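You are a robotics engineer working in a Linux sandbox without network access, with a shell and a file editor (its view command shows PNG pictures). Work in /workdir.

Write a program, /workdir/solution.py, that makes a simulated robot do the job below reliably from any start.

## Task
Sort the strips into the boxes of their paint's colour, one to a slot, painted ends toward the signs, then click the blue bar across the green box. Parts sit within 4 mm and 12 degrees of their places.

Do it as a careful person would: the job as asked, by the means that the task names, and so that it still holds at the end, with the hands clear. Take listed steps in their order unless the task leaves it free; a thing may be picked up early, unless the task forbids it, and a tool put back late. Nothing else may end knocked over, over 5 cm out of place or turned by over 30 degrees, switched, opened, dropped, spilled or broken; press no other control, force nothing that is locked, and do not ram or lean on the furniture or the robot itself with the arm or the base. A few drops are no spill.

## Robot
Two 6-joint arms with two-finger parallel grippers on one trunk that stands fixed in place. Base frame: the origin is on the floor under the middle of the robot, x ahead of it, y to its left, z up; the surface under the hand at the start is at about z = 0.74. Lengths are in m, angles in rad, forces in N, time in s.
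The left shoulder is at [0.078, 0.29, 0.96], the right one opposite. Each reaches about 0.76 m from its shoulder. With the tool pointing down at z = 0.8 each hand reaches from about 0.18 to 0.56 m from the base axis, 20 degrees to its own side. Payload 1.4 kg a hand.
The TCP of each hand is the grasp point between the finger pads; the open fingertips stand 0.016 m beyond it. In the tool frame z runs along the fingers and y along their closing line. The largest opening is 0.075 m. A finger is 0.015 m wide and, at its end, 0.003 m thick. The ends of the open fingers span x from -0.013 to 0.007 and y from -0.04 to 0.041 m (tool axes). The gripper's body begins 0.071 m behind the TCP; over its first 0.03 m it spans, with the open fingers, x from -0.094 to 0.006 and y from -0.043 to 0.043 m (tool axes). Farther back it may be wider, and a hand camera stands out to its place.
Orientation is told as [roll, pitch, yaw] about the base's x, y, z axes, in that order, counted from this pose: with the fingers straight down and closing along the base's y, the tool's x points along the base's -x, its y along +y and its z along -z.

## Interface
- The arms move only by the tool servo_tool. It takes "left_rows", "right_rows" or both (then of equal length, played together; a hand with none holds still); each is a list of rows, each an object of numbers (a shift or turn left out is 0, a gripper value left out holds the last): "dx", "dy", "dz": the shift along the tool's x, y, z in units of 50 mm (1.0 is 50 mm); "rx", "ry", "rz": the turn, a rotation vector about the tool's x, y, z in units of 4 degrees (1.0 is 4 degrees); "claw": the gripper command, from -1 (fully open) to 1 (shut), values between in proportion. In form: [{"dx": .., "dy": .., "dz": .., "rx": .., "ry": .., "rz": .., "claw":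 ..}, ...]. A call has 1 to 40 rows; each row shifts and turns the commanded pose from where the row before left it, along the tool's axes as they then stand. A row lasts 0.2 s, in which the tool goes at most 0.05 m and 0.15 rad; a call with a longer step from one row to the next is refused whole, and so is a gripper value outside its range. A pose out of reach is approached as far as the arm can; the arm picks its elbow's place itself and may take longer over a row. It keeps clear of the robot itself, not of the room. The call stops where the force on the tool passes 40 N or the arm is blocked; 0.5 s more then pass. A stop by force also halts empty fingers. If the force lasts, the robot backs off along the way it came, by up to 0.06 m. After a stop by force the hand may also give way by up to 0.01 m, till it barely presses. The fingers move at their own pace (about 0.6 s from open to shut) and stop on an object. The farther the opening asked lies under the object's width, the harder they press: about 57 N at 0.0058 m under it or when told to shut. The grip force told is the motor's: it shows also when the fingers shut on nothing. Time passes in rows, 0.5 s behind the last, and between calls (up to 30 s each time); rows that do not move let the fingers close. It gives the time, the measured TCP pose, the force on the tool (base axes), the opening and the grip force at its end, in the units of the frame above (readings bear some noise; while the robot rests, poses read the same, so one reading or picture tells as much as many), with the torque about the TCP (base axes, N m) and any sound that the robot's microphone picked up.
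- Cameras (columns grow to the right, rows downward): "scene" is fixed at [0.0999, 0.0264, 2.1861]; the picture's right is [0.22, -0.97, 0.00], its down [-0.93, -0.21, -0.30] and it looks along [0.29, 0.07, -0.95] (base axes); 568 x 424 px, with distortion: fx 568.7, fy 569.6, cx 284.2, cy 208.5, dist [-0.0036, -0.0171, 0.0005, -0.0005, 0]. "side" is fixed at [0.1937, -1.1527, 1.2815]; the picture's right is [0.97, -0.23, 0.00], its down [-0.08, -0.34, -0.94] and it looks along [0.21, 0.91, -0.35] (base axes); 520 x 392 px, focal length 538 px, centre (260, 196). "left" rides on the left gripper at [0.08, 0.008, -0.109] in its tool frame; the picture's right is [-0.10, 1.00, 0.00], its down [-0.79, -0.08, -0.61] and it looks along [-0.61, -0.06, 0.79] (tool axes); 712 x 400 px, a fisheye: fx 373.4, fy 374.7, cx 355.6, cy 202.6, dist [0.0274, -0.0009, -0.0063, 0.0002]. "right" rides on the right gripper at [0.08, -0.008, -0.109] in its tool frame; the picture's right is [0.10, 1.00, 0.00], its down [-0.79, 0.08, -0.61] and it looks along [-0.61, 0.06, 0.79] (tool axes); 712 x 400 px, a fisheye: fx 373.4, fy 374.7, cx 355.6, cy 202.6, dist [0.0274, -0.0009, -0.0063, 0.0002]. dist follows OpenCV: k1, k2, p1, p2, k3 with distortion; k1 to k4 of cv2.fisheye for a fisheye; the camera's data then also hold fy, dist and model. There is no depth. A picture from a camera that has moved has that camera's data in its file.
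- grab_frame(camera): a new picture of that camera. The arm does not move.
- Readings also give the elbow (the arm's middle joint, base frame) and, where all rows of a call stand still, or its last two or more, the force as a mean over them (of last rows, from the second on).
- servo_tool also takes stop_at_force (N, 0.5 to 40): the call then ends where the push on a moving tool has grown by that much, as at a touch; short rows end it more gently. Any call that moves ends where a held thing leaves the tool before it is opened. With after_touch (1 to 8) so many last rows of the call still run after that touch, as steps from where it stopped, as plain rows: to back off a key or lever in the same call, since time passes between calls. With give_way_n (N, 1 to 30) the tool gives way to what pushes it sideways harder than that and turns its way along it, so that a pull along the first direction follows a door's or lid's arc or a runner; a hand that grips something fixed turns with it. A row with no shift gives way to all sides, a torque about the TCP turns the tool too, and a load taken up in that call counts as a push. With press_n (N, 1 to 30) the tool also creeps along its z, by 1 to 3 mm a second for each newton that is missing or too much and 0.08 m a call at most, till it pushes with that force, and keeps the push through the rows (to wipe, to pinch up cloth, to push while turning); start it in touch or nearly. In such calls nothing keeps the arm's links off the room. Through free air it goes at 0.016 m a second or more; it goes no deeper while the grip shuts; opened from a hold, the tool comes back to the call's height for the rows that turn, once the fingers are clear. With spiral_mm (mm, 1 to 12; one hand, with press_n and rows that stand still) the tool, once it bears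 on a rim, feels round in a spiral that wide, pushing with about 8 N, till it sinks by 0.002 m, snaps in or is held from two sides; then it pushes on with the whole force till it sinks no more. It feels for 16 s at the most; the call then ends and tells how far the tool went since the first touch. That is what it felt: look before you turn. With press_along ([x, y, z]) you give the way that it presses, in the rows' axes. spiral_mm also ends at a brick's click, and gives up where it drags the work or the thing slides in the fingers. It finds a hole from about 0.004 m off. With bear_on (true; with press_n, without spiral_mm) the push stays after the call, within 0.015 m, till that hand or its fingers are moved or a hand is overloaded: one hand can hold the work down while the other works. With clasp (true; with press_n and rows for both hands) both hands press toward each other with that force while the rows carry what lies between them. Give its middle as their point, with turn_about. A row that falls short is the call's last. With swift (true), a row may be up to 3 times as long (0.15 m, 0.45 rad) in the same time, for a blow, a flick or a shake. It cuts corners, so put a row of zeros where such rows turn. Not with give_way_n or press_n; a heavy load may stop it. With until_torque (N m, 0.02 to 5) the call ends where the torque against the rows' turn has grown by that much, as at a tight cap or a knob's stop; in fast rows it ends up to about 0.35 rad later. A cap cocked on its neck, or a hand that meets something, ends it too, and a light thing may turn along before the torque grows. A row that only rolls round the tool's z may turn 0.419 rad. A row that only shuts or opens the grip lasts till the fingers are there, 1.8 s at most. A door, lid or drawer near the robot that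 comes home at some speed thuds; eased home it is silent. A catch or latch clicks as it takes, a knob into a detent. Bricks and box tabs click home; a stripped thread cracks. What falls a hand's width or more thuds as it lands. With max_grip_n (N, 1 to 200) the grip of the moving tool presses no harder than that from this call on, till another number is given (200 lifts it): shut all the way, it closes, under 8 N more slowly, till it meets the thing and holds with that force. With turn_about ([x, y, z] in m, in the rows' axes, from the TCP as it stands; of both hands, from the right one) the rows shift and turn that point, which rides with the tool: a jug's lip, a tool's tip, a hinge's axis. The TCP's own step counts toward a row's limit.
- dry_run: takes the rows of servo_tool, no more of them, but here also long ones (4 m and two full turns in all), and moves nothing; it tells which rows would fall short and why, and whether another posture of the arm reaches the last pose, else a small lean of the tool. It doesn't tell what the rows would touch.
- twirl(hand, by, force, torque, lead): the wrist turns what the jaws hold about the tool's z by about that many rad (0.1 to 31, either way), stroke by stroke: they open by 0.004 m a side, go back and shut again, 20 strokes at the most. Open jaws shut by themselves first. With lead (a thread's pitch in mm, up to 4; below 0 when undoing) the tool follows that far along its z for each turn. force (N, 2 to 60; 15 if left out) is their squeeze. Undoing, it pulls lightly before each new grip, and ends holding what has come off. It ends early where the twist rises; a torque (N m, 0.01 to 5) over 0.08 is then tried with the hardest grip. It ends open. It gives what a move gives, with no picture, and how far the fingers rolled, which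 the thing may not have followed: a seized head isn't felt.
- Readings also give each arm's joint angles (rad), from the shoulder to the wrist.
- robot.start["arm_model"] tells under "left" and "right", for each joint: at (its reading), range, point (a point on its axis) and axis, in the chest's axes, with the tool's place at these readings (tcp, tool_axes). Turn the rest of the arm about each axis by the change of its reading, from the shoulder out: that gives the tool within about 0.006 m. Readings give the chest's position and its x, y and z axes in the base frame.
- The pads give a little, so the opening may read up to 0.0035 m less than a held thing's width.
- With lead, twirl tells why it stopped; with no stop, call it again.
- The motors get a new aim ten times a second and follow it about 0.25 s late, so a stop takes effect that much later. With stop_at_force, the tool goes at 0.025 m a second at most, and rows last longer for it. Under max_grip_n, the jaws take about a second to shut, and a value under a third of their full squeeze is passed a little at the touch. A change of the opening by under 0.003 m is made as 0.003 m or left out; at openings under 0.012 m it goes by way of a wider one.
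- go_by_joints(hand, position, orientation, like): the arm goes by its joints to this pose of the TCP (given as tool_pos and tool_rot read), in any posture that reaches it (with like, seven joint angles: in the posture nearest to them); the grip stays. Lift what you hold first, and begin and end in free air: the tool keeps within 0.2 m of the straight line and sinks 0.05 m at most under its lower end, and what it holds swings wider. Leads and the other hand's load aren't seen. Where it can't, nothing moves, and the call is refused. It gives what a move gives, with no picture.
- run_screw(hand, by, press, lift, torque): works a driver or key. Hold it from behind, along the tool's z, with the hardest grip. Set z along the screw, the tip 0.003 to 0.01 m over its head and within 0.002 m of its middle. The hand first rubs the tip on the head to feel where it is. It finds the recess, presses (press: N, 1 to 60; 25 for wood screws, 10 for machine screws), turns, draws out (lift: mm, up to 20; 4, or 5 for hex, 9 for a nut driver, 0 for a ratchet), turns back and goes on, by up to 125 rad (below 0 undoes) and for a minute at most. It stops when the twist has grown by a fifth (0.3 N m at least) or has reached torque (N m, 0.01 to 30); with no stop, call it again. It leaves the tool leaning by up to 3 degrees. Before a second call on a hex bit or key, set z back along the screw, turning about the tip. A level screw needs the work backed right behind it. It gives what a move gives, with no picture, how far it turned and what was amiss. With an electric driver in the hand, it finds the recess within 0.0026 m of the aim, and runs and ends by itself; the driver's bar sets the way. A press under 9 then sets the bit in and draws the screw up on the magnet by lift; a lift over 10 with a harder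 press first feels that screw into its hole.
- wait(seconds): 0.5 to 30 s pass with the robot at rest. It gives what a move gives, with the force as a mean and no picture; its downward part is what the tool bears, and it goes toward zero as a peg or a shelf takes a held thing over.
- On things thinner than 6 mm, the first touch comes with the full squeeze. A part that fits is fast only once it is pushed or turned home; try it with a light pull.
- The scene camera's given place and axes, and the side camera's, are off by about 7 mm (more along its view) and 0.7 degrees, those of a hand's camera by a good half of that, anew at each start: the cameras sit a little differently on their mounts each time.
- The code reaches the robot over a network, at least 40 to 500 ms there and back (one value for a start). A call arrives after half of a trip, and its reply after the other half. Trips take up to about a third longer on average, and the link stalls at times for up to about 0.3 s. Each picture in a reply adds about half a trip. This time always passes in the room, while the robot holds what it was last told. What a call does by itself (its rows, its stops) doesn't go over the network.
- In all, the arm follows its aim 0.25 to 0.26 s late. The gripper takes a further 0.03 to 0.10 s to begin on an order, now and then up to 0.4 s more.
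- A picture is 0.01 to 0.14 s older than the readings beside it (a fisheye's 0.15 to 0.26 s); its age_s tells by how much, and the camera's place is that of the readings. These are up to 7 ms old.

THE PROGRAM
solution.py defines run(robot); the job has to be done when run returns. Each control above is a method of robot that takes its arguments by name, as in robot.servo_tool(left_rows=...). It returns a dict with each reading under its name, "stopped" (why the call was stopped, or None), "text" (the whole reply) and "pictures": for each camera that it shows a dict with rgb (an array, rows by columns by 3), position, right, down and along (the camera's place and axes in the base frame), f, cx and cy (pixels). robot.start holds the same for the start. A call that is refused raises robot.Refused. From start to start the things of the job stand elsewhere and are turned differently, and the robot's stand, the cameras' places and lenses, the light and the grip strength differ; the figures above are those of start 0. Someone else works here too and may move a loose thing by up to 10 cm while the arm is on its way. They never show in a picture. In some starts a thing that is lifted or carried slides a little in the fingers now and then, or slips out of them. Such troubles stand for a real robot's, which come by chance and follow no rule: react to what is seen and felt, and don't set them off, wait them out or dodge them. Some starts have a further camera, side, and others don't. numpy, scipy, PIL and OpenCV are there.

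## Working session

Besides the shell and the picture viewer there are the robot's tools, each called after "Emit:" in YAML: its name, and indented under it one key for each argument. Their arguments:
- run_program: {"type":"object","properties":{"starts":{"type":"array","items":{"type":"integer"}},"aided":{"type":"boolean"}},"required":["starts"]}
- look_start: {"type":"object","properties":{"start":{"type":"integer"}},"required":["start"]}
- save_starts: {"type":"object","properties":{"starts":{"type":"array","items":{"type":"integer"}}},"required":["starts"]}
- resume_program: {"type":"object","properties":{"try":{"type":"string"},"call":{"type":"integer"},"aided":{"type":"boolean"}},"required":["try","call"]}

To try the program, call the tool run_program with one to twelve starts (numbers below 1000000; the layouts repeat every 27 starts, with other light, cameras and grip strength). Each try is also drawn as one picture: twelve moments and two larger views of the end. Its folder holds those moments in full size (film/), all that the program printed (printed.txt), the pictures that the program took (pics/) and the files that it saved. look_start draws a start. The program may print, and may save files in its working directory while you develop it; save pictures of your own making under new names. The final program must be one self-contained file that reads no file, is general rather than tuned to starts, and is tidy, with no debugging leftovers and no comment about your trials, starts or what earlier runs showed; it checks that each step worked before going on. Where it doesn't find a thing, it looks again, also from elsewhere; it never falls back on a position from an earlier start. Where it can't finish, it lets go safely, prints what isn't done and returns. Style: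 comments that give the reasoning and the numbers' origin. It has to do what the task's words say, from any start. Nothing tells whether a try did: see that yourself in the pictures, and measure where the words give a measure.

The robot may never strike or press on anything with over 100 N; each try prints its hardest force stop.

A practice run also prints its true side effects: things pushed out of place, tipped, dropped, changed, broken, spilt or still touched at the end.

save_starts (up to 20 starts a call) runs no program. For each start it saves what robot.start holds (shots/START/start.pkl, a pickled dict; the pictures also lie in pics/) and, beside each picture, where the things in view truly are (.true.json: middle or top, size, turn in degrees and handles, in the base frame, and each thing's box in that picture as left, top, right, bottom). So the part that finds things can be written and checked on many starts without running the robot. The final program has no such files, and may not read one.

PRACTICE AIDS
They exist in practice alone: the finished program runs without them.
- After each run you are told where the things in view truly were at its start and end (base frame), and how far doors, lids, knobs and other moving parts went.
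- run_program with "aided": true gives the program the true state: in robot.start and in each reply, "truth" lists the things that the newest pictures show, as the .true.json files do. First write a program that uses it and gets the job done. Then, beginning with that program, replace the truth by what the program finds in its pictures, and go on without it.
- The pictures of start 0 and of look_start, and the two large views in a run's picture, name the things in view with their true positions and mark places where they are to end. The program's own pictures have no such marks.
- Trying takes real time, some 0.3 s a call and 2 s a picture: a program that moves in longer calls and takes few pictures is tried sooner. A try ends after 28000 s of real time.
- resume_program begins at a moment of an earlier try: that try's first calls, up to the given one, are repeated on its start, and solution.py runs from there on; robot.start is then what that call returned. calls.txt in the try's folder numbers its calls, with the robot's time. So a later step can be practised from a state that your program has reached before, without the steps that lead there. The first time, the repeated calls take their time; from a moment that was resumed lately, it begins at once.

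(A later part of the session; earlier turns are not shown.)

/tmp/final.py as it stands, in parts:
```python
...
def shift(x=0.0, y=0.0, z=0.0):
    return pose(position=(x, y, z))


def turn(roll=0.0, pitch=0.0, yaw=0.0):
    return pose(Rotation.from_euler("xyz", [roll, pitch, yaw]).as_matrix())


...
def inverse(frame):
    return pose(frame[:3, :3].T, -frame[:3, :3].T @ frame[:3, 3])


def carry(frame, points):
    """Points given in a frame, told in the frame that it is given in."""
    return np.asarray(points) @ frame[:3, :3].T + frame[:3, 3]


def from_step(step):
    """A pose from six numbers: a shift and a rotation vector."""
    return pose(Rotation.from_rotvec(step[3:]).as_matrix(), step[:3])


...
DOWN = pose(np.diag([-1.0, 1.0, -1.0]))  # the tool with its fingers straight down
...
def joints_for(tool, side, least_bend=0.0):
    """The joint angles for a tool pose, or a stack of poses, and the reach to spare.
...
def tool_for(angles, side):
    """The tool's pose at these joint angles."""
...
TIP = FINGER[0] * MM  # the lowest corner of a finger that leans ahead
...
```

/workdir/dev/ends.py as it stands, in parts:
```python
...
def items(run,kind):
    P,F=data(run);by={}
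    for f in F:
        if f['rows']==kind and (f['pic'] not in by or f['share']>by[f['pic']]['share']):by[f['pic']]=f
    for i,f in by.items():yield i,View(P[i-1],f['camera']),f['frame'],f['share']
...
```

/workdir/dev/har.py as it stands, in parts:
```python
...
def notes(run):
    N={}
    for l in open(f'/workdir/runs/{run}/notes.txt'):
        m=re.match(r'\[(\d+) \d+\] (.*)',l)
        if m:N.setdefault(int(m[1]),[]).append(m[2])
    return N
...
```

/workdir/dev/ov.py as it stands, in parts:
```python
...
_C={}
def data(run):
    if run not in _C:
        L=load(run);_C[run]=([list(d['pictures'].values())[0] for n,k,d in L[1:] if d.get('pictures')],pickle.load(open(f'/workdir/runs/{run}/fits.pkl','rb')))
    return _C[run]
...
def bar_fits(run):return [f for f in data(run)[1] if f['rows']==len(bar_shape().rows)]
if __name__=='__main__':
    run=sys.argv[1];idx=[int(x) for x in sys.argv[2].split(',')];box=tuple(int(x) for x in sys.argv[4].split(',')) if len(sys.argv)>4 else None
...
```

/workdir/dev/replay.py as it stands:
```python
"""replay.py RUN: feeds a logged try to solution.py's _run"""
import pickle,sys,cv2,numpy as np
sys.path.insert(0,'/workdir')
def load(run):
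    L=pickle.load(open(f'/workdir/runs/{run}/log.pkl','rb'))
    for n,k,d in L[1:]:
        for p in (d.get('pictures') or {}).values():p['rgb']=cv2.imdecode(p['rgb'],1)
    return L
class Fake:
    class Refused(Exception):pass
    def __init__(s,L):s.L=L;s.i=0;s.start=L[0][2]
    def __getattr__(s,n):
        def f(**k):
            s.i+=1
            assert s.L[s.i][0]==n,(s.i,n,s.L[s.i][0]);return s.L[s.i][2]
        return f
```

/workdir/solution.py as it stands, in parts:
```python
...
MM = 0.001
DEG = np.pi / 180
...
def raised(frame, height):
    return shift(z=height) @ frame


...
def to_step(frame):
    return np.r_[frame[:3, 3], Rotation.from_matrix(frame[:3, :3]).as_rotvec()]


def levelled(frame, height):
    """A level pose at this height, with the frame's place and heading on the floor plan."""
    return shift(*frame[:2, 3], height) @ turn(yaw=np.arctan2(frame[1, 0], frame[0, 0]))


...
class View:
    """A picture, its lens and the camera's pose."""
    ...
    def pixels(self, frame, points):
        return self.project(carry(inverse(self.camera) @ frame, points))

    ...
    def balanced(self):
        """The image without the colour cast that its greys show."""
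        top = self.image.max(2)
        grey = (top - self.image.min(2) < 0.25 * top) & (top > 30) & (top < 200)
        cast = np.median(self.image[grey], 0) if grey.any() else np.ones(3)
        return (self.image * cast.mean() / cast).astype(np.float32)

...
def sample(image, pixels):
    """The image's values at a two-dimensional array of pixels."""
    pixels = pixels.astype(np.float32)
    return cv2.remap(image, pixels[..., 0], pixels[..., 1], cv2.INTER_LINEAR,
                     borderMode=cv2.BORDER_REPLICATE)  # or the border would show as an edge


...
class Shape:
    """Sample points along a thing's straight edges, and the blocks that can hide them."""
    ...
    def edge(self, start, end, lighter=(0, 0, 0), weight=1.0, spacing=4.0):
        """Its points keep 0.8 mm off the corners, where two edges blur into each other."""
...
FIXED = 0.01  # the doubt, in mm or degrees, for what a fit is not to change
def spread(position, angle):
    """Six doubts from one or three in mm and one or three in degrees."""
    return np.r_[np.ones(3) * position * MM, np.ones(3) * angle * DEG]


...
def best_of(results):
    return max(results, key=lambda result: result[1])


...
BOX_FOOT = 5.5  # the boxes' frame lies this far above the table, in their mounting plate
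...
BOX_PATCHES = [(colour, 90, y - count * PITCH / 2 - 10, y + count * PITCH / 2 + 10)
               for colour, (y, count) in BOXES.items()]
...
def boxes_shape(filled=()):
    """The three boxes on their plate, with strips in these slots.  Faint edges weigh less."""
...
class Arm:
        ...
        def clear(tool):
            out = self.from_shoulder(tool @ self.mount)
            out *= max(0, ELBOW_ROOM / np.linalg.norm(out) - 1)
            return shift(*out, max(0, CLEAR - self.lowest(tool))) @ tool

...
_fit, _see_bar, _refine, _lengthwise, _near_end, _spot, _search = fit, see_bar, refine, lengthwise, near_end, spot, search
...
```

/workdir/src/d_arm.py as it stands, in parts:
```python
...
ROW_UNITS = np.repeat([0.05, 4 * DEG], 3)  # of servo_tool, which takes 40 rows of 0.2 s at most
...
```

```bash
cd /workdir; cat > dev/t36.py <<'EOF'
import sys,glob,re;sys.path+=['/workdir','/workdir/dev']
from ov import *
run=sys.argv[1];p0,p1=int(sys.argv[2]),int(sys.argv[3])
line=[l for l in open(f'/workdir/runs/{run}/notes.txt') if 'calibrate' in l][-1]
off=np.array([float(x) for x in re.findall(r'-?\d+\.\d*',line.split('calibrate')[1])]).reshape(2,6)/1000
L=load(run);n=0
F={f['pic']:f for f in bar_fits(run)}
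aim={};bar=F[p0]['frame'];last=None
for name in('left','right'):aim[name]=shift(*L[0][2][name+'_tool_pos'])@turn(*L[0][2][name+'_tool_rot'])@DOWN
def tips(t,o):return (carry(inverse(bar)@t,[TIP+[0,o/2,0],TIP-[0,o/2,0]])*1000).round(1).ravel()
for nm,k,d in L[1:]:
    if d.get('pictures'):
        n+=1
        if p0<=n<=p1 and n in F:
            if F[n]['share']>.55:bar=F[n]['frame']
            print('pic',n,round(F[n]['share'],2),'bar',(bar[:3,3]*1000).round(1),'tips',tips(*last) if last else '')
    for i,name in enumerate(('left','right')):
        if name+'_rows' in k:
            side=1-2*i
            for r in k[name+'_rows']:aim[name]=aim[name]@from_step(np.array([r[x] for x in('dx','dy','dz','rx','ry','rz')])*ROW_UNITS)
            rd=shift(*d[name+'_tool_pos'])@turn(*d[name+'_tool_rot'])@DOWN
            if d['stopped'] or 'out of reach' in d['text']:aim[name]=rd
            q,sp=joints_for(rd,side);qa=joints_for(aim[name],side)[0];o=d[name+'_opening'];last=(tool_for(q+off[i],side),o)
            if p0<=n<p1:
                print('  ',len(k[name+'_rows']),'tips',tips(*last),'F',np.round(d[name+'_force'],1),'q',q.round(2),'aim-q',((qa-q)*1000).round())
EOF
python dev/t36.py 028_start414 160 163;python dev/t36.py 028_start414 186 188; python dev/t36.py 028_start414 190 194
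```

```text
pic 160 0.96 bar [738.3 432.1 756.5] tips [-35.1  24.6   3.1 -35.   -2.8  25.1]
   5 tips [-29.8   8.7  -6.5 -29.8 -18.5  15.8] F [-6.8  0.   1.1] q [0.09 1.31 0.52 0.53 0.31 1.43] aim-q [-3. -4. 24. -1. 11. -0.]
   2 tips [-31.9  11.7 -11.4 -32.  -15.7  10.5] F [ 4.6  1.6 -0.4] q [0.09 1.31 0.53 0.53 0.3  1.43] aim-q [ -3. -19.  36. -28.  -1.  -7.]
pic 161 0.92 bar [743.5 431.1 758.8] tips [-30.6  17.7 -13.8 -31.4  -9.7   8.1]
   3 tips [-33.2   9.1  -9.1 -33.3 -18.1  13.2] F [-5.9 -0.2  0.7] q [0.08 1.36 0.42 0.59 0.33 1.46] aim-q [ -3. -12.  38.  -8.   6.   9.]
   2 tips [-30.6  12.8 -14.4 -30.6 -14.6   7.5] F [ 6.6  0.1 -2.2] q [0.09 1.36 0.44 0.59 0.32 1.46] aim-q [ -1. -26.  40. -26.  -6.  -2.]
   2 tips [-30.2  13.3 -13.4 -30.3 -14.1   8.5] F [ 4.2  0.5 -1.5] q [0.09 1.35 0.44 0.59 0.32 1.45] aim-q [ -1. -22.  31. -24.   2.  -4.]
   2 tips [-28.3  10.9  -7.5 -28.3 -16.3  14.7] F [ 0.9  1.2 -1.6] q [0.09 1.34 0.44 0.59 0.32 1.46] aim-q [ -2. -18.  27. -26.   9.   6.]
pic 162 0.94 bar [746.5 431.7 757.2] tips [-28.4  14.9  -5.8 -29.2 -12.3  16.4]
   3 tips [-30.6   9.4  -7.  -30.6 -17.7  15.4] F [-6.8 -0.9  0.8] q [0.08 1.39 0.35 0.63 0.35 1.49] aim-q [-5. -3. 19.  6. 12. 11.]
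   2 tips [-30.5  10.2  -8.3 -30.4 -16.9  13.9] F [-6.3 -0.3  0.5] q [0.08 1.4  0.33 0.65 0.35 1.49] aim-q [ -6. -10.  35.  -8.  12.   9.]
   2 tips [-31.3  13.  -12.8 -31.3 -14.4   9.1] F [ 5.9  0.  -1.3] q [0.08 1.4  0.34 0.65 0.35 1.49] aim-q [ -5. -19.  38. -28.   9.  -0.]
pic 163 0.4 bar [746.5 431.7 757.2] tips [-31.3  13.  -12.8 -31.3 -14.4   9.1]
pic 186 0.98 bar [734.3 361.  755.3] tips [-28.7   0.4  25.9 -28.7 -27.1   4. ]
   5 tips [-31.7  18.5  17.1 -31.7  -8.6  -5.2] F [-6.9 -0.8  1.1] q [ 0.07  1.28  0.57  0.56 -0.2  -1.62] aim-q [-5. -3. 24. -3. 16. -2.]
   2 tips [-31.4  17.3  13.  -31.5  -9.9  -9.1] F [-4.3 -0.9  0.7] q [ 0.07  1.28  0.57  0.56 -0.18 -1.62] aim-q [ -3.  -9.  40. -25.   3.   1.]
   2 tips [-28.   13.   10.9 -28.  -14.5 -11. ] F [ 6.5  0.8 -1.6] q [ 0.07  1.27  0.61  0.56 -0.2  -1.62] aim-q [ -4.  -7.  13. -21.  -4.   4.]
   2 tips [-27.1  18.1  15.5 -27.3  -8.8  -6.9] F [-6.9 -1.6  1.3] q [ 0.07  1.27  0.59  0.54 -0.2  -1.62] aim-q [-4.  2. 12. -9.  6.  7.]
pic 187 0.97 bar [738.2 359.1 754.7] tips [-29.7  13.4  16.1 -29.  -13.6  -6.4]
   3 tips [-30.4  18.4  14.1 -30.4  -8.7  -8.2] F [-6.1 -1.1  0.4] q [ 0.08  1.32  0.5   0.61 -0.22 -1.65] aim-q [-3. -9. 36. -5. -4. -4.]
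   2 tips [-30.7  16.3  10.8 -30.7 -11.  -11.3] F [ 6.3  0.3 -0.5] q [ 0.08  1.32  0.51  0.6  -0.22 -1.65] aim-q [ -3. -21.  41. -23.   3.  -1.]
pic 188 0.21 bar [738.2 359.1 754.7] tips [-30.7  16.3  10.8 -30.7 -11.  -11.3]
pic 190 0.75 bar [741.8 358.6 757.4] tips [-45.8  26.2   4.6 -45.6  -1.2  26.4]
   5 tips [-48.4  10.2  -8.4 -48.2 -16.9  13.9] F [-6.9  0.5  1.3] q [0.02 1.32 0.5  0.58 0.1  1.52] aim-q [-3.  5.  5. 11.  8.  5.]
   2 tips [-44.8  10.9  -9.5 -44.8 -16.3  12.7] F [-6.3 -0.7  0.7] q [0.02 1.33 0.49 0.58 0.09 1.51] aim-q [-0.  4.  7. 10. -1. -7.]
   2 tips [-44.5  10.1  -9.8 -44.5 -17.1  12.3] F [0.6 0.7 1.4] q [0.02 1.34 0.47 0.6  0.09 1.51] aim-q [  1.  -6.  28.  -2. -11.  -7.]
   2 tips [-44.6  13.6 -12.8 -44.6 -13.9   9.1] F [ 3.8 -0.2 -2.2] q [0.02 1.33 0.48 0.6  0.09 1.51] aim-q [  1. -14.  27. -22. -10.  -6.]
pic 191 0.92 bar [744.1 363.8 757.5] tips [-49.5  15.9 -13.3 -49.7 -11.6   8.5]
   3 tips [-44.2  11.7  -9.3 -44.2 -15.5  12.9] F [-7.1  0.   1.8] q [0.04 1.35 0.44 0.61 0.07 1.5 ] aim-q [-1.  5.  7.  8. -4. -4.]
   2 tips [-44.   10.5  -9.1 -44.  -16.8  13. ] F [-7.5 -0.4  0.8] q [0.04 1.36 0.42 0.63 0.08 1.5 ] aim-q [-2. -5. 32. -7. 10.  3.]
   2 tips [-45.7  10.5  -9.4 -45.7 -16.7  12.8] F [-2.5  1.   1.1] q [0.03 1.35 0.43 0.62 0.08 1.51] aim-q [ -2. -13.  33. -17.   9.  10.]
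pic 192 0.93 bar [748.3 357.2 759.7] tips [-38.9  14.8 -12.  -39.3 -12.3  10.2]
   3 tips [-44.9  10.3 -10.7 -44.9 -16.9  11.5] F [-3.7  0.2  0.7] q [0.02 1.39 0.35 0.66 0.08 1.53] aim-q [-6. -8. 32.  1. 10. 11.]
   2 tips [-45.9  13.5 -13.5 -45.9 -14.    8.3] F [ 2.   0.5 -0.7] q [0.02 1.39 0.36 0.67 0.08 1.53] aim-q [ -5. -19.  34.  -5.  10.   5.]
   2 tips [-45.8   9.4  -6.3 -45.8 -17.7  16. ] F [-4.9 -0.6  1.3] q [0.02 1.39 0.34 0.68 0.08 1.53] aim-q [ -5. -21.  56. -31.   7.  -4.]
   2 tips [-46.4  12.9 -13.3 -46.4 -14.5   8.7] F [ 6.8  0.3 -1.4] q [0.02 1.39 0.36 0.67 0.08 1.52] aim-q [ -5. -23.  35. -25.   0.  -9.]
pic 193 0.93 bar [749.1 364.  757. ] tips [-53.   15.  -10.3 -53.5 -12.4  11.6]
   3 tips [-42.1   8.6  -6.6 -42.2 -18.5  15.8] F [-4.6  0.   2.1] q [0.03 1.42 0.3  0.68 0.1  1.53] aim-q [ -3. -16.  51. -14.   6.  15.]
   2 tips [-43.2  12.2 -10.8 -43.2 -15.1  11.2] F [-0.8 -0.3 -1.5] q [0.03 1.41 0.32 0.68 0.09 1.53] aim-q [ -4. -23.  37. -30.  -2.  15.]
   2 tips [-44.9   3.4   2.9 -44.9 -23.1  25.9] F [-7.3  0.9  2.1] q [0.03 1.41 0.3  0.67 0.09 1.53] aim-q [ -3. -20.  61. -22.  -6.  13.]
   3 tips [-47.4  14.2 -12.6 -47.3 -13.3   9.2] F [ 6.1 -0.2 -0.8] q [0.03 1.41 0.32 0.69 0.08 1.54] aim-q [ -4. -18.  34. -18.  -3.   9.]
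pic 194 0.42 bar [749.1 364.  757. ] tips [-47.4  14.2 -12.6 -47.3 -13.3   9.2]
```

```bash
cd /workdir; cat dev/t_drag.py; echo ------; cat dev/t_bar.py; ls runs | wc -l; grep -l "drag" runs/*/notes.txt | tr '\n' ' '
```

```text
def run(robot):
    table = Table(robot)
    table.survey()
    B = Bar(table)
    arm = table.arms[0]
    B.fetch(*B.best_grip(B.find())[1:])
    table.put_down(arm, shift(0.50, -0.0, TABLE + 0.016) @ shift(-0.2, 0.0) @ turn(yaw=-60 * DEG))
    bar = B.find()
    sign = 1
    for lean, spin, force in ((20, 0, 6), (44, 0, 6), (44, 45, 6), (44, 90, 6), (44, -90, 6), (44, -45, 6), (60, 90, 5), (60, -90, 5), (44, 0, 3), (44, 90, 3)):
      try:
        start = arm.facing(bar @ shift(0, 0, BEAM * MM)) @ tilted(lean * DEG) @ turn(yaw=spin * DEG) @ shift(*-TIP)
        note('=== test', lean, spin, force, arm.ease(start), table.hand_room(arm, start, 0) * 1000)
        if arm.ease(start) < -0.03 or table.hand_room(arm, start, 0) < 0.004:
            continue
        table.use(arm)
        arm.travel(raised(start, 25 * MM), opening=0)
        arm.move(raised(start, 6 * MM), speed=0.04)
        arm.settle(raised(start, 5 * MM), [TIP], 2 * MM)
        goal = arm.tool
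        for k in range(20):
            miss = (start - arm.tool)[:3, 3] * [0.7, 0.7, 0] - [0, 0, 1.5 * MM]
            goal = shift(*miss) @ goal
            arm.follow([goal], rest=1, free=False)
            if arm.force[2] > force:
                break
        note('pressed', (arm.tool - start)[:3, 3] * 1000, (goal - start)[:3, 3] * 1000, arm.force)
        way = bar[:3, 0] * np.sign(bar[1, 0]) * 0.05 * sign
        sign = -sign
        arm.follow(between(goal, shift(*way) @ goal, 7 * MM, 1), free=False)
        note('dragged', (arm.tool - start)[:3, 3] * 1000, arm.force)
        arm.move(raised(arm.tool, 15 * MM), speed=0.04, rest=0)
        new = B.find()
        note('MOVED', (new - bar)[:2, 3] * 1000, 'of', way[:2] * 1000, (heading(new) - heading(bar)) / DEG)
        bar = new
      except Trouble as e:
        note('TROUBLE', e); table.back_off()
    table.use(None)
------


def run(robot):
    table = Table(robot)
    table.survey()
    Bar(table).fit()
    table.use(None)
96
runs/016_start19/notes.txt runs/016_start4/notes.txt runs/017_start1/notes.txt runs/017_start10/notes.txt runs/017_start4/notes.txt runs/018_start12/notes.txt runs/019_start1/notes.txt runs/019_start10/notes.txt runs/021_start10/notes.txt runs/024_start301/notes.txt runs/025_start307/notes.txt runs/025_start316/notes.txt runs/028_start414/notes.txt 
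```

```bash
cd /workdir; for f in $(grep -l "=== test" runs/*/notes.txt); do echo $f; grep -E "=== test|MOVED|dragged" $f | tr -s ' ' | cut -c1-110; done | head -60; cat > dev/t37.py <<'EOF'
"""all drags in the logs: posture and what the bar did"""
import sys,glob,re,pickle;sys.path+=['/workdir','/workdir/dev']
from solution import *
for run in '019_start1 019_start10 021_start10 024_start301 025_start307 025_start316 028_start414'.split():
    print(run)
    for l in open(f'/workdir/runs/{run}/notes.txt'):
        if 'drag' in l or 'bar:find' in l or 'bar found' in l:print('  ',re.sub(' +',' ',l.strip())[:130])
EOF
python dev/t37.py | head -70
```

```text
runs/018_start12/notes.txt
[25 120] === test 20 0 6 1.01 25.94
[25 137] dragged [-19.47 36.63 -0.31] [ 1.9 -3.1 2.4]
[26 144] MOVED [-18.21 35.1 ] of [-24.95 43.33] 0.11
[26 144] === test 44 0 6 0.36 -13.92
[26 144] === test 44 45 6 0.32 6.09
[26 159] dragged [ 27.51 -46.42 1.63] [-0.8 2.1 2.6]
[27 166] MOVED [ 27.18 -47. ] of [ 25.03 -43.28] -0.03
[27 166] === test 44 90 6 0.45 -2.78
[27 166] === test 44 -90 6 0.45 -10.89
[27 166] === test 44 -45 6 0.55 -18.5
[27 166] === test 60 90 5 0.08 -8.11
[27 166] === test 60 -90 5 0.08 -25.74
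[27 166] === test 44 0 3 0.58 16.09
[27 181] dragged [-23.65 40.4 1.01] [ 0.3 -1.8 -1.1]
[28 188] MOVED [-3.91 8.21] of [-25.01 43.29] 0.01
[28 188] === test 44 90 3 0.41 -6.76
019_start1
   [17 87] drag plan 75.64 15.5 [-18. -9. 0.] ('left', np.float64(20.0), 2, 2, 16, array([ 0.87, -0.12, -0.47]), array([-0.11, 0.89, 
   [19 122] drag off [ 0.61 7.76 -2.3 ] [ -8.96 5.87 -22.02]
   [20 125] dragged [-16.09 -0. -0.74] [-10.54 -3.48 -20.92] [ 4.2 -0.3 1.6]
   [20 126] dragged [-32.07 -9.88 -1.13] [-12.24 -3.51 -21.98] [5. 0.6 1.5]
   [22 135] drag plan 62.75 1.48 [ 9. 18. -0.] ('left', np.float64(20.0), 2, 2, 1, array([ 0.87, -0.13, -0.47]), array([-0.1 , 0.89, 
   [24 166] drag off [ 2.04 8.03 -0.83] [ -9.27 6.44 -21.28]
   [25 168] dragged [ 9.71 22.61 -0.96] [-10.32 1.85 -20.52] [-4.9 -1.7 5.5]
   [25 170] dragged [18.62 41.12 -0.95] [-10.92 1.37 -20.7 ] [-2.9 -1.2 5. ]
019_start10
   [17 77] drag plan 58.35 48.7 [ 0. -20. 0.] ('right', np.float64(-80.0), 10, 10, 49, array([ 0.66, 0.21, -0.72]), array([-0.74, 0.0
   [19 106] drag off [ 2.01 1.56 -1.46] [-13.13 -3.06 -20.19]
   [20 108] dragged [ 0.74 -19.48 -1.78] [-14.99 -3.58 -17.62] [5.7 1.8 3.4]
   [20 109] dragged [ 1.81 -34.42 -1.11] [-16.11 -8.64 -19.15] [7.8 4.2 1.9]
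   [20 111] dragged [ 2.09 -55.09 -1.86] [-17.27 -7.97 -19.76] [2.7 2.1 2.4]
   [20 112] dragged [ 1.94 -74.35 -1.54] [-18.16 -8.7 -21.29] [7.3 2.6 2. ]
   [20 113] dragged [ 1.77 -91.63 -2.18] [-18.92 -11.42 -21.98] [7. 3.3 3. ]
   [20 115] dragged [ 1.06 -114.77 -2.81] [-18.93 -8.29 -22.35] [2.3 3.5 3.6]
   [20 116] dragged [ 0.38 -134.8 -4.86] [-18.39 -8.26 -21.1 ] [4.5 2.3 4.5]
   [20 118] dragged [ -15.08 -161.57 -21.47] [-2.82 -1.49 -4.99] [ 1. -0.1 0. ]
   [22 124] drag plan 60.6 44.8 [ 1. -20. 0.] ('right', np.float64(-80.0), 12, 12, 45, array([ 0.66, 0.21, -0.72]), array([-0.74, 0.2
   [24 156] drag off [ 0.78 7.54 -2.78] [-14.79 3.07 -20.83]
   [25 158] dragged [-3.39 -3.6 -0.62] [-13.36 -13.32 -19.81] [6.7 5.1 3. ]
   [25 159] dragged [-4. -5.08 2. ] [-12.12 -31.83 -23.42] [ 6.8 14.2 -0.1]
   [25 161] dragged [-6.5 -8.16 5.95] [ -9. -48.74 -28.87] [ 5. 21.1 0.4]
   [25 162] dragged [ -8.88 -10.95 8.51] [ -5.04 -65.94 -32.94] [ 1.9 28.2 2.3]
   [26 170] drag plan 64.33 62.82 [ 1. -20. 0.] ('right', np.float64(-60.0), 2, 8, 42, array([ 0.72, -0.14, -0.68]), array([-0.34, 0.
   [28 200] drag off [ 0.89 -0.55 -0.61] [-10.79 -0.21 -13.35]
   [29 201] dragged [ 1.98 -13.81 0.43] [-12.12 -6.39 -13.31] [4.4 2.4 2.2]
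   [29 203] dragged [ 3.52 -33.29 -0.08] [-13.49 -6.89 -14.07] [4.3 1.4 2.8]
   [31 210] drag plan 64.33 65.28 [ 1. -20. 0.] ('right', np.float64(-60.0), 2, 8, 44, array([ 0.61, 0.04, -0.79]), array([-0.27, 0.9
   [34 235] drag plan 62.75 69.67 [ 1. -20. 0.] ('right', np.float64(-80.0), 12, 12, 40, array([ 0.66, 0.21, -0.72]), array([-0.74, 0
   [36 267] drag off [ 3.74 8.33 -6.79] [ -6.46 2.84 -18.07]
   [37 269] dragged [ 5.14 -7.73 -5.28] [-11.21 -9.42 -11.82] [8.6 3.6 3.4]
   [37 270] dragged [ 5.82 -27.05 -6.78] [-12.05 -10.09 -11.19] [7.8 4. 2.9]
   [37 272] dragged [ 7.53 -46.18 -7.41] [-13.94 -10.94 -11.59] [5.2 3.5 1.9]
   [37 273] dragged [ 8.18 -65.85 -7.97] [-15.56 -11.26 -12.4 ] [8.6 4.8 1.1]
   [37 274] dragged [ 9.31 -85.72 -9.22] [-17.7 -11.38 -12.64] [7.4 4.6 4.6]
   [39 281] drag plan 57.75 76.61 [ -2. -20. 0.] ('right', np.float64(-40.0), 2, 12, 50, array([ 0.76, 0.07, -0.64]), array([-0.52, 0
   [41 312] drag off [ 3.41 -0.21 1.27] [ -7.7 1.12 -11.75]
   [42 314] dragged [ -9. -15.31 -4.04] [-2.85 -3.44 -7.35] [-1.7 -0.3 1.2]
   [42 315] dragged [-10.48 -35.66 -12.26] [ 0.2 -2.97 -0.62] [ 3.8 2.4 -0.4]
   [44 322] drag plan 57.75 106.81 [ -2. -20. 0.] ('right', np.float64(-40.0), 2, 12, 50, array([ 0.76, 0.07, -0.64]), array([-0.52, 
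   [46 353] drag off [3.77 0.71 2.57] [-13.23 1.37 -18.3 ]
   [47 355] dragged [ -5.86 -11.16 -0.14] [-11.95 -7.36 -17.15] [4.4 2.5 3.6]
   [47 356] dragged [-13.47 -30.3 -9.78] [-4.91 -8.13 -8.31] [5.6 2.5 0.9]
   [49 363] drag plan 63.75 68.83 [ -0. -20. -0.] ('right', np.float64(-60.0), 2, 12, 42, array([ 0.68, -0.14, -0.72]), array([-0.18,
   [52 389] drag plan 63.75 79.16 [ -0. -20. 0.] ('right', np.float64(-40.0), 2, 12, 52, array([ 0.69, 0.06, -0.72]), array([-0.44, 0
   [54 423] drag off [ -0.91 0.14 -16.87] [ -4.95 0.11 -21.4 ]
   [55 424] dragged [ -3.79 -10.66 -15.16] [-1.37 -9.23 -7.74] [ 4.4 5.6 -0.9]
   [58 432] drag plan 69.75 120.91 [ 1. -20. 0.] ('right', np.float64(-60.0), 2, 12, 64, array([ 0.75, -0.15, -0.64]), array([-0.3 , 
   [60 478] drag off [ -1.82 -0. -13.03] [ -2.4 -0.02 -18.53]
   [61 479] dragged [ -3.06 -17.63 -20.14] [ 1.63 -2.38 2.61] [ 6. 2.8 -2. ]
   [63 486] drag plan 52.33 66.49 [-1. 20. 0.] ('right', np.float64(-60.0), 2, 8, 46, array([ 0.76, 0.25, -0.6 ]), array([-0.56, 0.73
   [65 509] drag off [-1.58 1.73 3.11] [-1.41 1.4 0.01]
   [66 511] dragged [-2.13 23.52 5.18] [-0.29 -2.15 -4.64] [-7. -1.8 0.8]
   [66 512] dragged [-4.27 42.98 3.51] [ 0.82 -1.63 -4.46] [-7. -1.7 1.1]
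   [68 519] drag plan 72.75 65.0 [ 1. -20. 0.] ('right', np.float64(-80.0), 10, 12, 62, array([ 0.73, 0.22, -0.64]), array([-0.64, 0.
   [70 557] drag off [ 5.26 6.92 -1.72] [ -6.94 3.01 -20.01]
   [71 558] dragged [ 5.54 -7.78 -2.17] [-11.41 -9.18 -19.2 ] [5. 1.7 3.1]
   [71 560] dragged [ 7.37 -23.31 -2.73] [-12.18 -13.62 -19.61] [6. 5.7 3.5]
   [71 561] dragged [ 6.96 -32.55 -4.1 ] [-10.71 -24.35 -19.08] [ 4. 12.8 -0.7]
   [71 562] dragged [ 4.98 -49.22 -7.52] [ -7.67 -27.65 -17.15] [ 4.6 15.5 -0.4]
   [71 564] dragged [ 3.27 -90.3 -22. ] [-3.89 -6.54 -4.17] [-7. 0.8 3. ]
   [73 571] drag plan 72.75 54.15 [ 1. -20. -0.] ('right', np.float64(-80.0), 8, 12, 48, array([ 0.73, 0.45, -0.52]), array([-0.62, 0
021_start10
   [17 74] drag plan 57.64 47.92 [ 0. -20. 0.] ('right', np.float64(-80.0), 10, 10, 48, array([ 0.66, 0.21, -0.72]), array([-0.74, 0.
   [19 93] drag off [ -0.64 -0.64 1.88 0.97 -11.13 1.83] [ 1.79 -0.25 -1.04] [3. 1. 6.3]
   [20 95] dragged [-18.87 -0.31 9.49] [0.94 5.46 1.84] [4.9 2.6 1.9]
   [20 96] dragged [-23.53 -4.24 6.61] [0.5 5.81 1.27] [1.8 1.3 2.6]Exception ignored on flushing sys.stdout:
BrokenPipeError: [Errno 32] Broken pipe
```

```bash
cd /workdir; cat > dev/t38.py <<'EOF'
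"""collect the see_lying views of the logs"""
import sys,glob,re,os;sys.path+=['/workdir','/workdir/dev']
import ov
from ov import *
import solution as S
out=[]
for d in sorted(glob.glob('/workdir/runs/02[4-8]_*')):
    run=d.split('/')[-1]
    if not os.path.exists(d+'/fits.pkl'):continue
    F=pickle.load(open(d+'/fits.pkl','rb'))
    F=[f for f in F if f['rows']==S._BAR_ROWS and np.allclose(f['doubt'],spread([3,5,2],[FIXED,.6,2]))]
    for f in F:
        out.append((run,dict(f),data(run)[0][f['pic']-1]))
    ov._C.clear();print(run,len(F),end='; ')
pickle.dump(out,open('/workdir/dev/lying.pkl','wb'));print(len(out))
EOF
python dev/t38.py; cat > dev/t39.py <<'EOF'
import sys;sys.path+=['/workdir','/workdir/dev']
from ov import *
import solution as S
R=[]
for run,f,p in pickle.load(open('/workdir/dev/lying.pkl','rb')):
    v=View(p,f['camera']);v.blind=np.unpackbits(f['blind'])[:v.blind.size].reshape(v.blind.shape)>0;v.screens=f['screens']
    a=S._see_bar(v,f['guess'],f['doubt']);b=S._see_bar(v,f['guess'],spread([8,7,5],[FIXED,1.5,2.5]));c=S._see_bar(v,f['guess'],spread([5,6,4],[FIXED,1.2,2]))
    R.append((run,f['pic'],f['guess'],a,b,c))
    if min(a[1],b[1],c[1])<.7 or abs((a[0]-b[0])[:3,3]).max()>.003:
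        print(run[-3:],f['pic'],*[f"{x[1]:.2f} {(to_step(inverse(f['guess'])@x[0])*1000)[[0,1,2,4,5]].round().astype(int)}" for x in(a,c,b)])
pickle.dump(R,open('/workdir/dev/lying_res.pkl','wb'))
for i in (3,5,4):print(np.percentile([r[i][1] for r in R],[5,10,25,50,75]).round(2),sum(r[i][1]<.55 for r in R),len(R))
EOF
time python dev/t39.py
```

```text
024_start298 4; 024_start301 11; 024_start308 4; 024_start313 8; 025_start299 0; 025_start300 30; 025_start302 13; 025_start303 14; 025_start304 7; 025_start307 23; 025_start315 6; 025_start316 8; 026_start305 8; 026_start306 6; 026_start309 4; 026_start310 5; 026_start311 9; 026_start312 7; 026_start326 11; 027_start297 7; 027_start314 5; 027_start317 10; 027_start318 10; 027_start319 9; 027_start320 9; 027_start321 4; 027_start322 6; 027_start323 7; 028_start407 7; 028_start414 42; 028_start426 26; 028_start428 6; 326
298 175 0.67 [  4   3   1 -13   5] 0.69 [  7   1   0 -21  18] 0.69 [ 12   0  -1 -18  20]
300 171 0.70 [ 0  4 -6 -2  3] 0.69 [ 0  4 -6 -3  3] 0.69 [ 0  4 -6 -3  3]
300 180 0.69 [  0  11  -5   3 -24] 0.78 [ -7  10  -2   5 -18] 0.94 [ -4  11  -4  -9 -27]
300 181 0.26 [ -2  -7  -2  -2 -23] 0.24 [ -2  -6  -3  12 -19] 0.28 [ -6  -6  -3   6 -20]
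300 184 0.68 [ -1   4  -3 -10  -4] 0.67 [ -1   4  -3 -11  -4] 0.67 [  0   4  -3 -11  -4]
300 185 0.58 [ 2  5 -5 -6 -6] 0.59 [ 2  5 -5 -7 -6] 0.60 [ 2  5 -5 -7 -6]
300 198 0.91 [  1  -2   0  23 -16] 0.70 [  4  -2  -1  29 -15] 0.69 [  5  -2  -1  33 -15]
300 199 0.95 [  3  -1  -2  10 -16] 0.81 [  6  -1  -2  16 -15] 0.71 [  8  -1  -2  20 -15]
300 203 0.69 [  1  -4   9 -24   0] 0.86 [  3  -4   8 -24   0] 0.86 [  3  -4   8 -24   0]
300 205 0.78 [  1  -7   8 -31  -4] 0.88 [  4  -7   8 -23  -4] 0.88 [  4  -7   8 -23  -4]
300 207 0.57 [  4  -7   7 -12  -5] 0.86 [  4  -7   8 -23  -4] 0.86 [  4  -7   8 -23  -4]
307 187 0.47 [ 0 -9  0  2 40] 0.53 [ 1 -5  3 39 13] 0.53 [ 1 -5  3 39 13]
315 146 0.93 [  3  -2   4 -15   4] 0.93 [  4  -2   4 -16   4] 0.94 [  7  -2   4 -11   1]
316 162 0.63 [  5   2   4 -20  -4] 0.62 [ 12   2   3 -12  -6] 0.61 [16  2  2 -8 -7]
305 153 0.12 [  0 -10   2   1  56] 0.11 [-1 -8  4  7 50] 0.12 [-1 -8  4  7 50]
306 174 0.95 [  7   1  -1 -14   5] 0.79 [ 9  1 -1 -9  4] 0.74 [10  1 -1 -6  2]
312 172 0.22 [ 1  9  5 -1 13] 0.23 [ 2  9  5  0 14] 0.22 [ 1 11  2 37 28]
297 144 0.91 [  5   4  -2 -11   9] 0.94 [  8   3  -3 -10  10] 0.95 [10  3 -3 -6  9]
297 145 0.88 [ 3  5 -1 -2  2] 0.89 [  7   4  -3 -17  16] 0.89 [  9   4  -3 -17  17]
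297 146 0.91 [ 4  5 -1 -7  7] 0.93 [  7   4  -3 -15  14] 0.92 [ 10   4  -3 -13  14]
297 147 0.78 [  7   2   3 -20  12] 0.79 [ 10   1   1 -28  17] 0.78 [ 12   1   2 -19  13]
297 148 0.72 [  6   3   2 -17  10] 0.81 [ 10   2   0 -34  21] 0.81 [ 13   2   0 -30  20]
314 150 0.68 [-3 -1 -4  1  2] 0.68 [-2 -1 -4  0  1] 0.68 [-2 -1 -4  0  1]
314 151 0.64 [-4 -1 -4 -5 -3] 0.65 [-4 -1 -5 -6 -3] 0.64 [-4 -1 -5 -6 -3]
317 142 0.13 [ 0 13  1  1 56] 0.11 [ 2  9  6  5 54] 0.12 [  0  11   4 -14  50]
318 154 0.00 [ 1  0  1 -4  3] 0.00 [ 1  0  0 -9  3] 0.00 [1 0 1 0 3]
320 169 0.68 [  2   8   0   6 -45] 0.91 [ -4   8   0  -5 -54] 0.91 [ -4   8   0  -5 -54]
320 170 0.64 [  4   9  -1   6 -64] 0.66 [  4   9  -1   5 -64] 0.65 [ 10   9  -2  15 -58]
320 171 0.59 [  8   7  -4  23 -51] 0.60 [  9   7  -4  21 -53] 0.60 [ 10   7  -5  19 -55]
322 163 0.90 [  5   5   0 -12  -9] 0.90 [  7   5  -1 -19  -5] 0.90 [  9   5  -1 -15  -6]
322 164 0.82 [  4   5   0  -8 -14] 0.82 [  6   5  -1 -17  -8] 0.82 [  9   4  -1 -10 -10]
322 171 0.87 [  2  -2   3 -30  -7] 0.70 [  9  -2   3 -17  -9] 0.69 [ 11  -2   3 -14 -10]
322 173 0.85 [  5  -2   3 -21  -8] 0.89 [  5  -2   3 -23  -8] 0.69 [ 10  -2   2 -16  -8]
407 163 0.76 [  0   9   0   5 -14] 0.94 [ -5   9   0  -5 -18] 0.94 [ -5   9   0  -5 -18]
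414 158 0.00 [ 0  0  0 -2 -5] 0.00 [ 0  0  0 -3 -5] 0.00 [ 0  0  0 -3 -5]
414 160 0.96 [  6   1   0 -16  14] 0.97 [  8   1   0 -13  11] 0.97 [ 10   1   0 -11   9]
414 161 0.92 [  5  -4   3 -15  39] 0.91 [  7  -4   3 -12  36] 0.87 [  9  -4   3 -10  35]
414 162 0.94 [  6  -7   1 -16  71] 0.93 [  8  -7   1 -13  69] 0.94 [ 10  -7   1 -11  66]
414 163 0.40 [  2  -5   4 -12  11] 0.92 [  8 -13   3 -11  87] 0.82 [ 10 -13   3  -9  86]
414 165 0.96 [  5   1   0 -16  14] 0.96 [  8   1   0 -13  11] 0.96 [ 10   1  -1 -10   8]
414 166 0.92 [  5  -3   0 -14  33] 0.94 [  8  -3   0 -11  30] 0.73 [10 -3  0 -9 27]
414 183 0.66 [ 0 -2 -1 -2  3] 0.94 [  8  -2  -1 -12  11] 0.94 [  8  -2  -1 -14  12]
414 188 0.21 [-1 12 -1  2 46] 0.98 [ -3  10   0   6 -64] 0.98 [ -4  10   0   4 -65]
414 194 0.42 [ 0 -2  0  6 74] 0.40 [ 6  1  4 16 65] 0.25 [  8 -13 -16  55   8]
414 215 0.63 [  3  14  -3   5 -45] 0.77 [  0  14  -3   0 -47] 0.62 [  5  14  -3   9 -43]
414 217 0.71 [  6   2   4 -17   3] 0.73 [10  2  3 -9  2] 0.71 [10  2  3 -7  2]
426 159 0.42 [ -3  -5   6  -3 -14] 0.90 [  5  -5   8 -42 -11] 0.89 [  5  -5   8 -42 -11]
426 161 0.57 [ -5  -5   5  -1 -16] 0.85 [  5  -4   8 -44 -10] 0.85 [  5  -4   8 -44 -10]
426 162 0.05 [-3  1 -3  9  1] 0.73 [  7  -4   8 -40 -12] 0.71 [ 14  -5   7 -24 -14]
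426 164 0.42 [ -2  -4  -2   7 -13] 0.67 [ 10  -4   8 -30 -11] 0.67 [ 11  -4   8 -28 -11]
426 166 0.42 [ -2  -3  -2   6 -12] 0.84 [  4  -3   9 -42  -7] 0.84 [  4  -3   9 -42  -7]
426 168 0.04 [ 0 10  0  1 70] 0.60 [  2  -4   9 -51  -9] 0.60 [  2  -4   9 -52  -9]
426 170 0.10 [ -2   5  -2   6 -16] 0.70 [  1  -2   8 -50  -7] 0.83 [  4  -2   8 -40  -6]
426 172 0.07 [ -1   2  -1   3 -16] 0.81 [  5  -4   8 -45 -11] 0.66 [  5  -4   8 -48 -12]
426 174 0.23 [ 6  4 -3 26 -9] 0.69 [  2  -2   8 -52  -7] 0.65 [ 15  -3   7 -19  -9]
426 176 0.03 [ 0 10 -1  1 75] 0.65 [  5  -3   8 -44  -9] 0.80 [  4  -3   8 -44  -8]
426 178 0.48 [  6  -4  -1  18 -10] 0.88 [  4  -4   8 -43 -10] 0.88 [  4  -4   8 -43 -10]
426 180 0.07 [ 0 13  0  0 32] 0.68 [ 11  -5   8 -29 -12] 0.66 [ 13  -5   8 -22 -13]
426 182 0.09 [ 0 15  0  0 32] 0.68 [ 11  -3   7 -28  -8] 0.84 [  4  -3   8 -43  -6]
426 184 0.04 [  0   5   0   1 -19] 0.73 [  1  -2   8 -54  -8] 0.74 [ 17  -2   7 -14 -10]
426 186 0.09 [ 0 16  0 -1 -4] 0.66 [  5  -5   8 -38 -12] 0.66 [  1  -5   9 -51 -12]
426 188 0.64 [ -3  -5   6  -4 -14] 0.86 [  5  -4   8 -43 -10] 0.87 [  5  -4   8 -43 -10]
426 189 0.08 [  2  -5   1   3 -10] 0.71 [ 13  -5   7 -26 -15] 0.68 [ 17  -5   7 -20 -16]
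426 191 0.59 [  4  -3   3  29 -14] 0.81 [  5  -3   8 -47  -7] 0.81 [  5  -3   8 -47  -7]
426 192 0.05 [  0   4   0   1 105] 0.72 [ 14  -5   7 -20 -15] 0.72 [ 18  -5   6 -10 -16]
426 194 0.41 [  0  -4   0   1 -18] 0.83 [  5  -4   8 -43  -9] 0.84 [  5  -4   8 -43  -9]
426 196 0.47 [ -1  -3   5   5 -12] 0.63 [  1  -3   9 -51  -8] 0.64 [  1  -3   9 -50  -7]
426 198 0.52 [  4  -5   1  28 -13] 0.87 [  5  -5   8 -44 -11] 0.87 [  5  -5   8 -44 -10]
428 159 0.55 [  2   8  -4   6 -64] 0.56 [  2   8  -4   5 -64] 0.56 [  2   8  -4   5 -64]
[0.23 0.59 0.82 0.9  0.93] 29 326
[0.66 0.73 0.85 0.9  0.93] 8 326
[0.65 0.71 0.85 0.9  0.94] 8 326
real	1m10.001s
user	1m8.678s
sys	0m1.116s
```

```bash
cd /workdir; cat > dev/t40.py <<'EOF'
import sys;sys.path+=['/workdir','/workdir/dev']
from ov import *
import solution as S
R=[];pg=None
D=spread([3,5,2],[FIXED,.6,2])
for (run,f,p),old in zip(pickle.load(open('/workdir/dev/lying.pkl','rb')),pickle.load(open('/workdir/dev/lying_res.pkl','rb'))):
    v=View(p,f['camera']);v.blind=np.unpackbits(f['blind'])[:v.blind.size].reshape(v.blind.shape)>0;v.screens=f['screens']
    if pg is None or not np.allclose(pg,f['guess']):last=f['guess']
    pg=f['guess']
    c=[old[3],S._see_bar(v,pg,2*D),S._see_bar(v,pg,3*D),S._see_bar(v,last,D),S._see_bar(v,last,2*D),old[5],old[4]]
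    b=best_of(c[:2]+c[3:5])
    if b[1]>.55:last=b[0]
    R.append([x[1] for x in c])
R=np.array(R);best=R.max(1)
for name,ix in (('narrow',[0]),('1,2',[0,1]),('1,2,3',[0,1,2]),('found,last x 1,2',[0,1,3,4]),('narrow,mid',[0,5]),('narrow,mid,last',[0,5,3]),('2,last',[1,3]),('1,2,last',[0,1,3])):
    m=R[:,ix].max(1);print(name,(m<.55).sum(),(m<best-.1).sum(),np.percentile(m,[5,10,25,50]).round(2))
EOF
time python dev/t40.py
```

```text
narrow 29 50 [0.23 0.59 0.82 0.9 ]
1,2 8 24 [0.65 0.72 0.86 0.91]
1,2,3 7 20 [0.68 0.74 0.86 0.91]
found,last x 1,2 5 4 [0.72 0.79 0.88 0.91]
narrow,mid 8 20 [0.66 0.73 0.86 0.91]
narrow,mid,last 5 4 [0.72 0.79 0.88 0.91]
2,last 5 6 [0.72 0.79 0.87 0.91]
1,2,last 5 5 [0.72 0.79 0.88 0.91]
real	1m26.530s
user	1m24.986s
sys	0m1.675s
```

```bash
cd /workdir; cat > dev/t41.py <<'EOF'
"""collect scene views mended by the boxes"""
import sys,glob,os;sys.path+=['/workdir','/workdir/dev']
from ov import *
import solution as S
out=[]
for d in sorted(glob.glob('/workdir/runs/02[4-8]_*')):
    run=d.split('/')[-1]
    L=pickle.load(open(d+'/log.pkl','rb'));P=[p for n,k,r in L[1:] if r.get('pictures') for c,p in r['pictures'].items() if c=='scene']
    p=P[0];p['rgb']=cv2.imdecode(p['rgb'],1);v=View(p)
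    b,sc=S._spot(v,BOX_PATCHES,25,np.arange(-12,13,3)*DEG,(0.2,0.9,-0.5,0.5));b=raised(b,BOX_FOOT*MM)
    s,sh=S._fit(v,boxes_shape(),b,spread([8,8,12],[FIXED,FIXED,2]));b=levelled(s,b[2,3])
    out.append((run,p,b@inverse(s)@v.camera,b))
pickle.dump(out,open('/workdir/dev/scenes.pkl','wb'))
EOF
python dev/t41.py; cat > dev/t42.py <<'EOF'
import sys;sys.path+=['/workdir','/workdir/dev']
from ov import *
import solution as S
_c=View.colours
def colours(s):
    m=_c(s);hue,rich,light=cv2.split(cv2.cvtColor(s.balanced()/255,cv2.COLOR_RGB2HSV));m['white']=((rich<.25)&(light>.5)).astype(np.float32);return m
View.colours=colours
def shape(w=210,h=297,lean=25):
    s=Shape();back,up=h*np.sin(lean*DEG),h*np.cos(lean*DEG)
    c=[(-w,0,0),(w,0,0),(w,back,up),(-w,back,up)]
    for a,b in zip(c,c[1:]+c[:1]):s.edge(a,b,spacing=8)
    return s
if __name__=='__main__':
  for run,p,cam,b in pickle.load(open('/workdir/dev/scenes.pkl','rb')):
    v=View(p,cam)
    g,sc=S._spot(v,[('white',210,0,60)],0,np.arange(-115,-64,3)*DEG,(b[0,3],b[0,3]+.35,b[1,3]-.45,b[1,3]+.45))
    best=max(((S._fit(v,shape(w,h,l),g,spread([20,15,FIXED],[FIXED,FIXED,3])),w,h,l) for w,h in((210,297),) for l in (15,20,25,30,35)),key=lambda r:r[0][1])
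    (f,sh),w,h,l=best
    f2,sh2=S._refine(v,shape(w,h,l),f,f,spread([5,5,5],[3,FIXED,3]))
    lt=v.balanced().max(2)
    print(run[-3:],round(sc,2),(carry(inverse(b),g[:3,3])*1000).round(),round(sh,2),l,round(sh2,2),(to_step(inverse(g)@f2)*1000).round(),'board',np.percentile(sample(lt,v.pixels(f,np.dstack([*np.mgrid[-.2:.2:.01,0.005:.05:.005],np.zeros((40,9))]))),[20,80]).round(),'table',np.percentile(sample(lt,v.pixels(b,np.dstack([*np.mgrid[.12:.3:.01,.3:.6:.01],np.zeros((18,30))]))),[50,90]).round())
EOF
time python dev/t42.py
```

```text
298 0.55 [ 138. -129.   -5.] 0.88 30 1.0 [ -2.   1.   7. -28.   0. -17.] board [137. 198.] table [57. 63.]
301 0.63 [294. -38.  -5.] 0.68 15 0.69 [ 33. -21.  -1.  -5.   0. -15.] board [ 88. 206.] table [57. 63.]
308 0.64 [294. -29.  -5.] 0.48 15 0.51 [ 37. -10.  -2.   6.  -0. -36.] board [126. 202.] table [59. 64.]
313 0.53 [255.  20.  -5.] 0.81 25 0.79 [  7.  31.   3. -20.  -1.  64.] board [137. 200.] table [54. 62.]
299 0.63 [ 286. -152.   -5.] 0.84 20 0.83 [  5.  44.   2.  46.  -2. -66.] board [147. 226.] table [61. 71.]
300 0.54 [218. -95.  -5.] 0.71 20 0.7 [  23.  -34.   -1.  -13.    1. -105.] board [114. 252.] table [77. 85.]
302 0.66 [288.   6.  -5.] 0.68 15 0.72 [ 18. -36.   4.  16.   1. 147.] board [ 92. 208.] table [56. 87.]
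303 0.57 [270.  25.  -5.] 0.52 20 0.57 [ 21. -11.  -1.  -9.   0. -49.] board [140. 205.] table [56. 64.]
304 0.51 [139. -46.  -5.] 0.83 30 1.0 [ -0.   2.   8. -19.   0.  -8.] board [121. 177.] table [47. 53.]
307 0.71 [ 292. -146.   -5.] 0.62 15 0.58 [-31. -20.  -2. -11.   0. -36.] board [103. 233.] table [62. 68.]
315 0.54 [ 177. -128.   -5.] 0.88 30 0.88 [ -8. -56.   4.   6.   0.  -5.] board [110. 186.] table [56. 61.]
316 0.61 [295. -50.  -5.] 0.7 15 0.73 [  2. -26.   2.   4.  -0. -27.] board [ 71. 177.] table [48. 54.]
305 0.6 [285. -42.  -5.] 0.56 15 0.62 [-13. -53.  -6. -24.   0. -38.] board [109. 180.] table [46. 53.]
306 0.58 [ 279. -119.   -5.] 0.65 30 0.63 [ 5. 45. -3.  5.  0. -4.] board [134. 203.] table [55. 63.]
309 0.57 [282. -13.  -5.] 0.48 35 0.53 [ 44. -55.  10. -23.  -0.  11.] board [ 64. 171.] table [43. 49.]
310 0.59 [171.  13.  -5.] 0.87 30 1.0 [  1.   0.  11. -14.  -0.  16.] board [171. 221.] table [61. 95.]
311 0.64 [288.  39.  -5.] 0.53 15 0.51 [ 20.   0.   2.   4.   0. 157.] board [185. 214.] table [54. 66.]
312 0.68 [288. -52.  -5.] 0.67 25 0.63 [ 2. 40.  3. -7. -0. 12.] board [136. 203.] table [54. 62.]
326 0.61 [ 270. -128.   -5.] 0.68 20 0.68 [ 27. -33.  -1. -16.  -0.  23.] board [ 86. 202.] table [55. 66.]
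297 0.54 [ 295. -101.   -5.] 0.63 25 0.63 [ 34. -32.  -3.   3.   0.  15.] board [140. 230.] table [63. 71.]
314 0.54 [138. -77.  -5.] 0.83 30 1.0 [  2.   2.   5. -34.   1. -19.] board [127. 206.] table [58. 68.]
317 0.55 [261. -91.  -5.] 0.62 30 0.63 [  2.  39.  -3. -42.  -1.  39.] board [151. 225.] table [61. 67.]
318 0.66 [ 288. -162.   -5.] 0.64 15 0.74 [-28. -37.   0.  21.   1.  76.] board [ 88. 208.] table [58. 64.]
319 0.63 [ 210. -102.   -5.] 0.97 30 0.99 [ 1.  3.  1. 22.  0. 15.] board [171. 198.] table [57. 63.]
320 0.69 [291. -40.  -5.] 0.63 20 0.62 [ 20. -32.   9.  -2.   0. -45.] board [ 76. 183.] table [50. 56.]
321 0.6 [294.  -6.  -5.] 0.71 35 0.72 [ -3.  64.  -1.   7.  -0. -60.] board [151. 226.] table [62. 69.]
322 0.56 [237.   3.  -5.] 0.75 25 0.76 [ 66. -47.   7.   7.   0.  83.] board [ 67. 165.] table [54. 59.]
323 0.66 [269. -88.  -5.] 0.46 15 0.46 [ 23. -28.   3.  -4.   0. -48.] board [124. 208.] table [56. 63.]
407 0.63 [ 271. -124.   -5.] 0.62 20 0.64 [ 26. -30.   1.  -4.  -0.  28.] board [ 96. 205.] table [56. 73.]
414 0.55 [ 239. -110.   -5.] 0.7 25 0.74 [ -1. -39.   3. -17.  -0.   8.] board [ 92. 215.] table [63. 73.]
426 0.65 [ 288. -104.   -5.] 0.59 15 0.59 [ 28. -43.  -1.  -7.  -0.  43.] board [ 81. 194.] table [51. 57.]
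428 0.69 [288. -32.  -5.] 0.72 30 0.69 [ 39. -13.   3.   1.   0.   4.] board [108. 188.] table [55. 62.]
real	0m8.270s
user	0m8.227s
sys	0m0.231s
```

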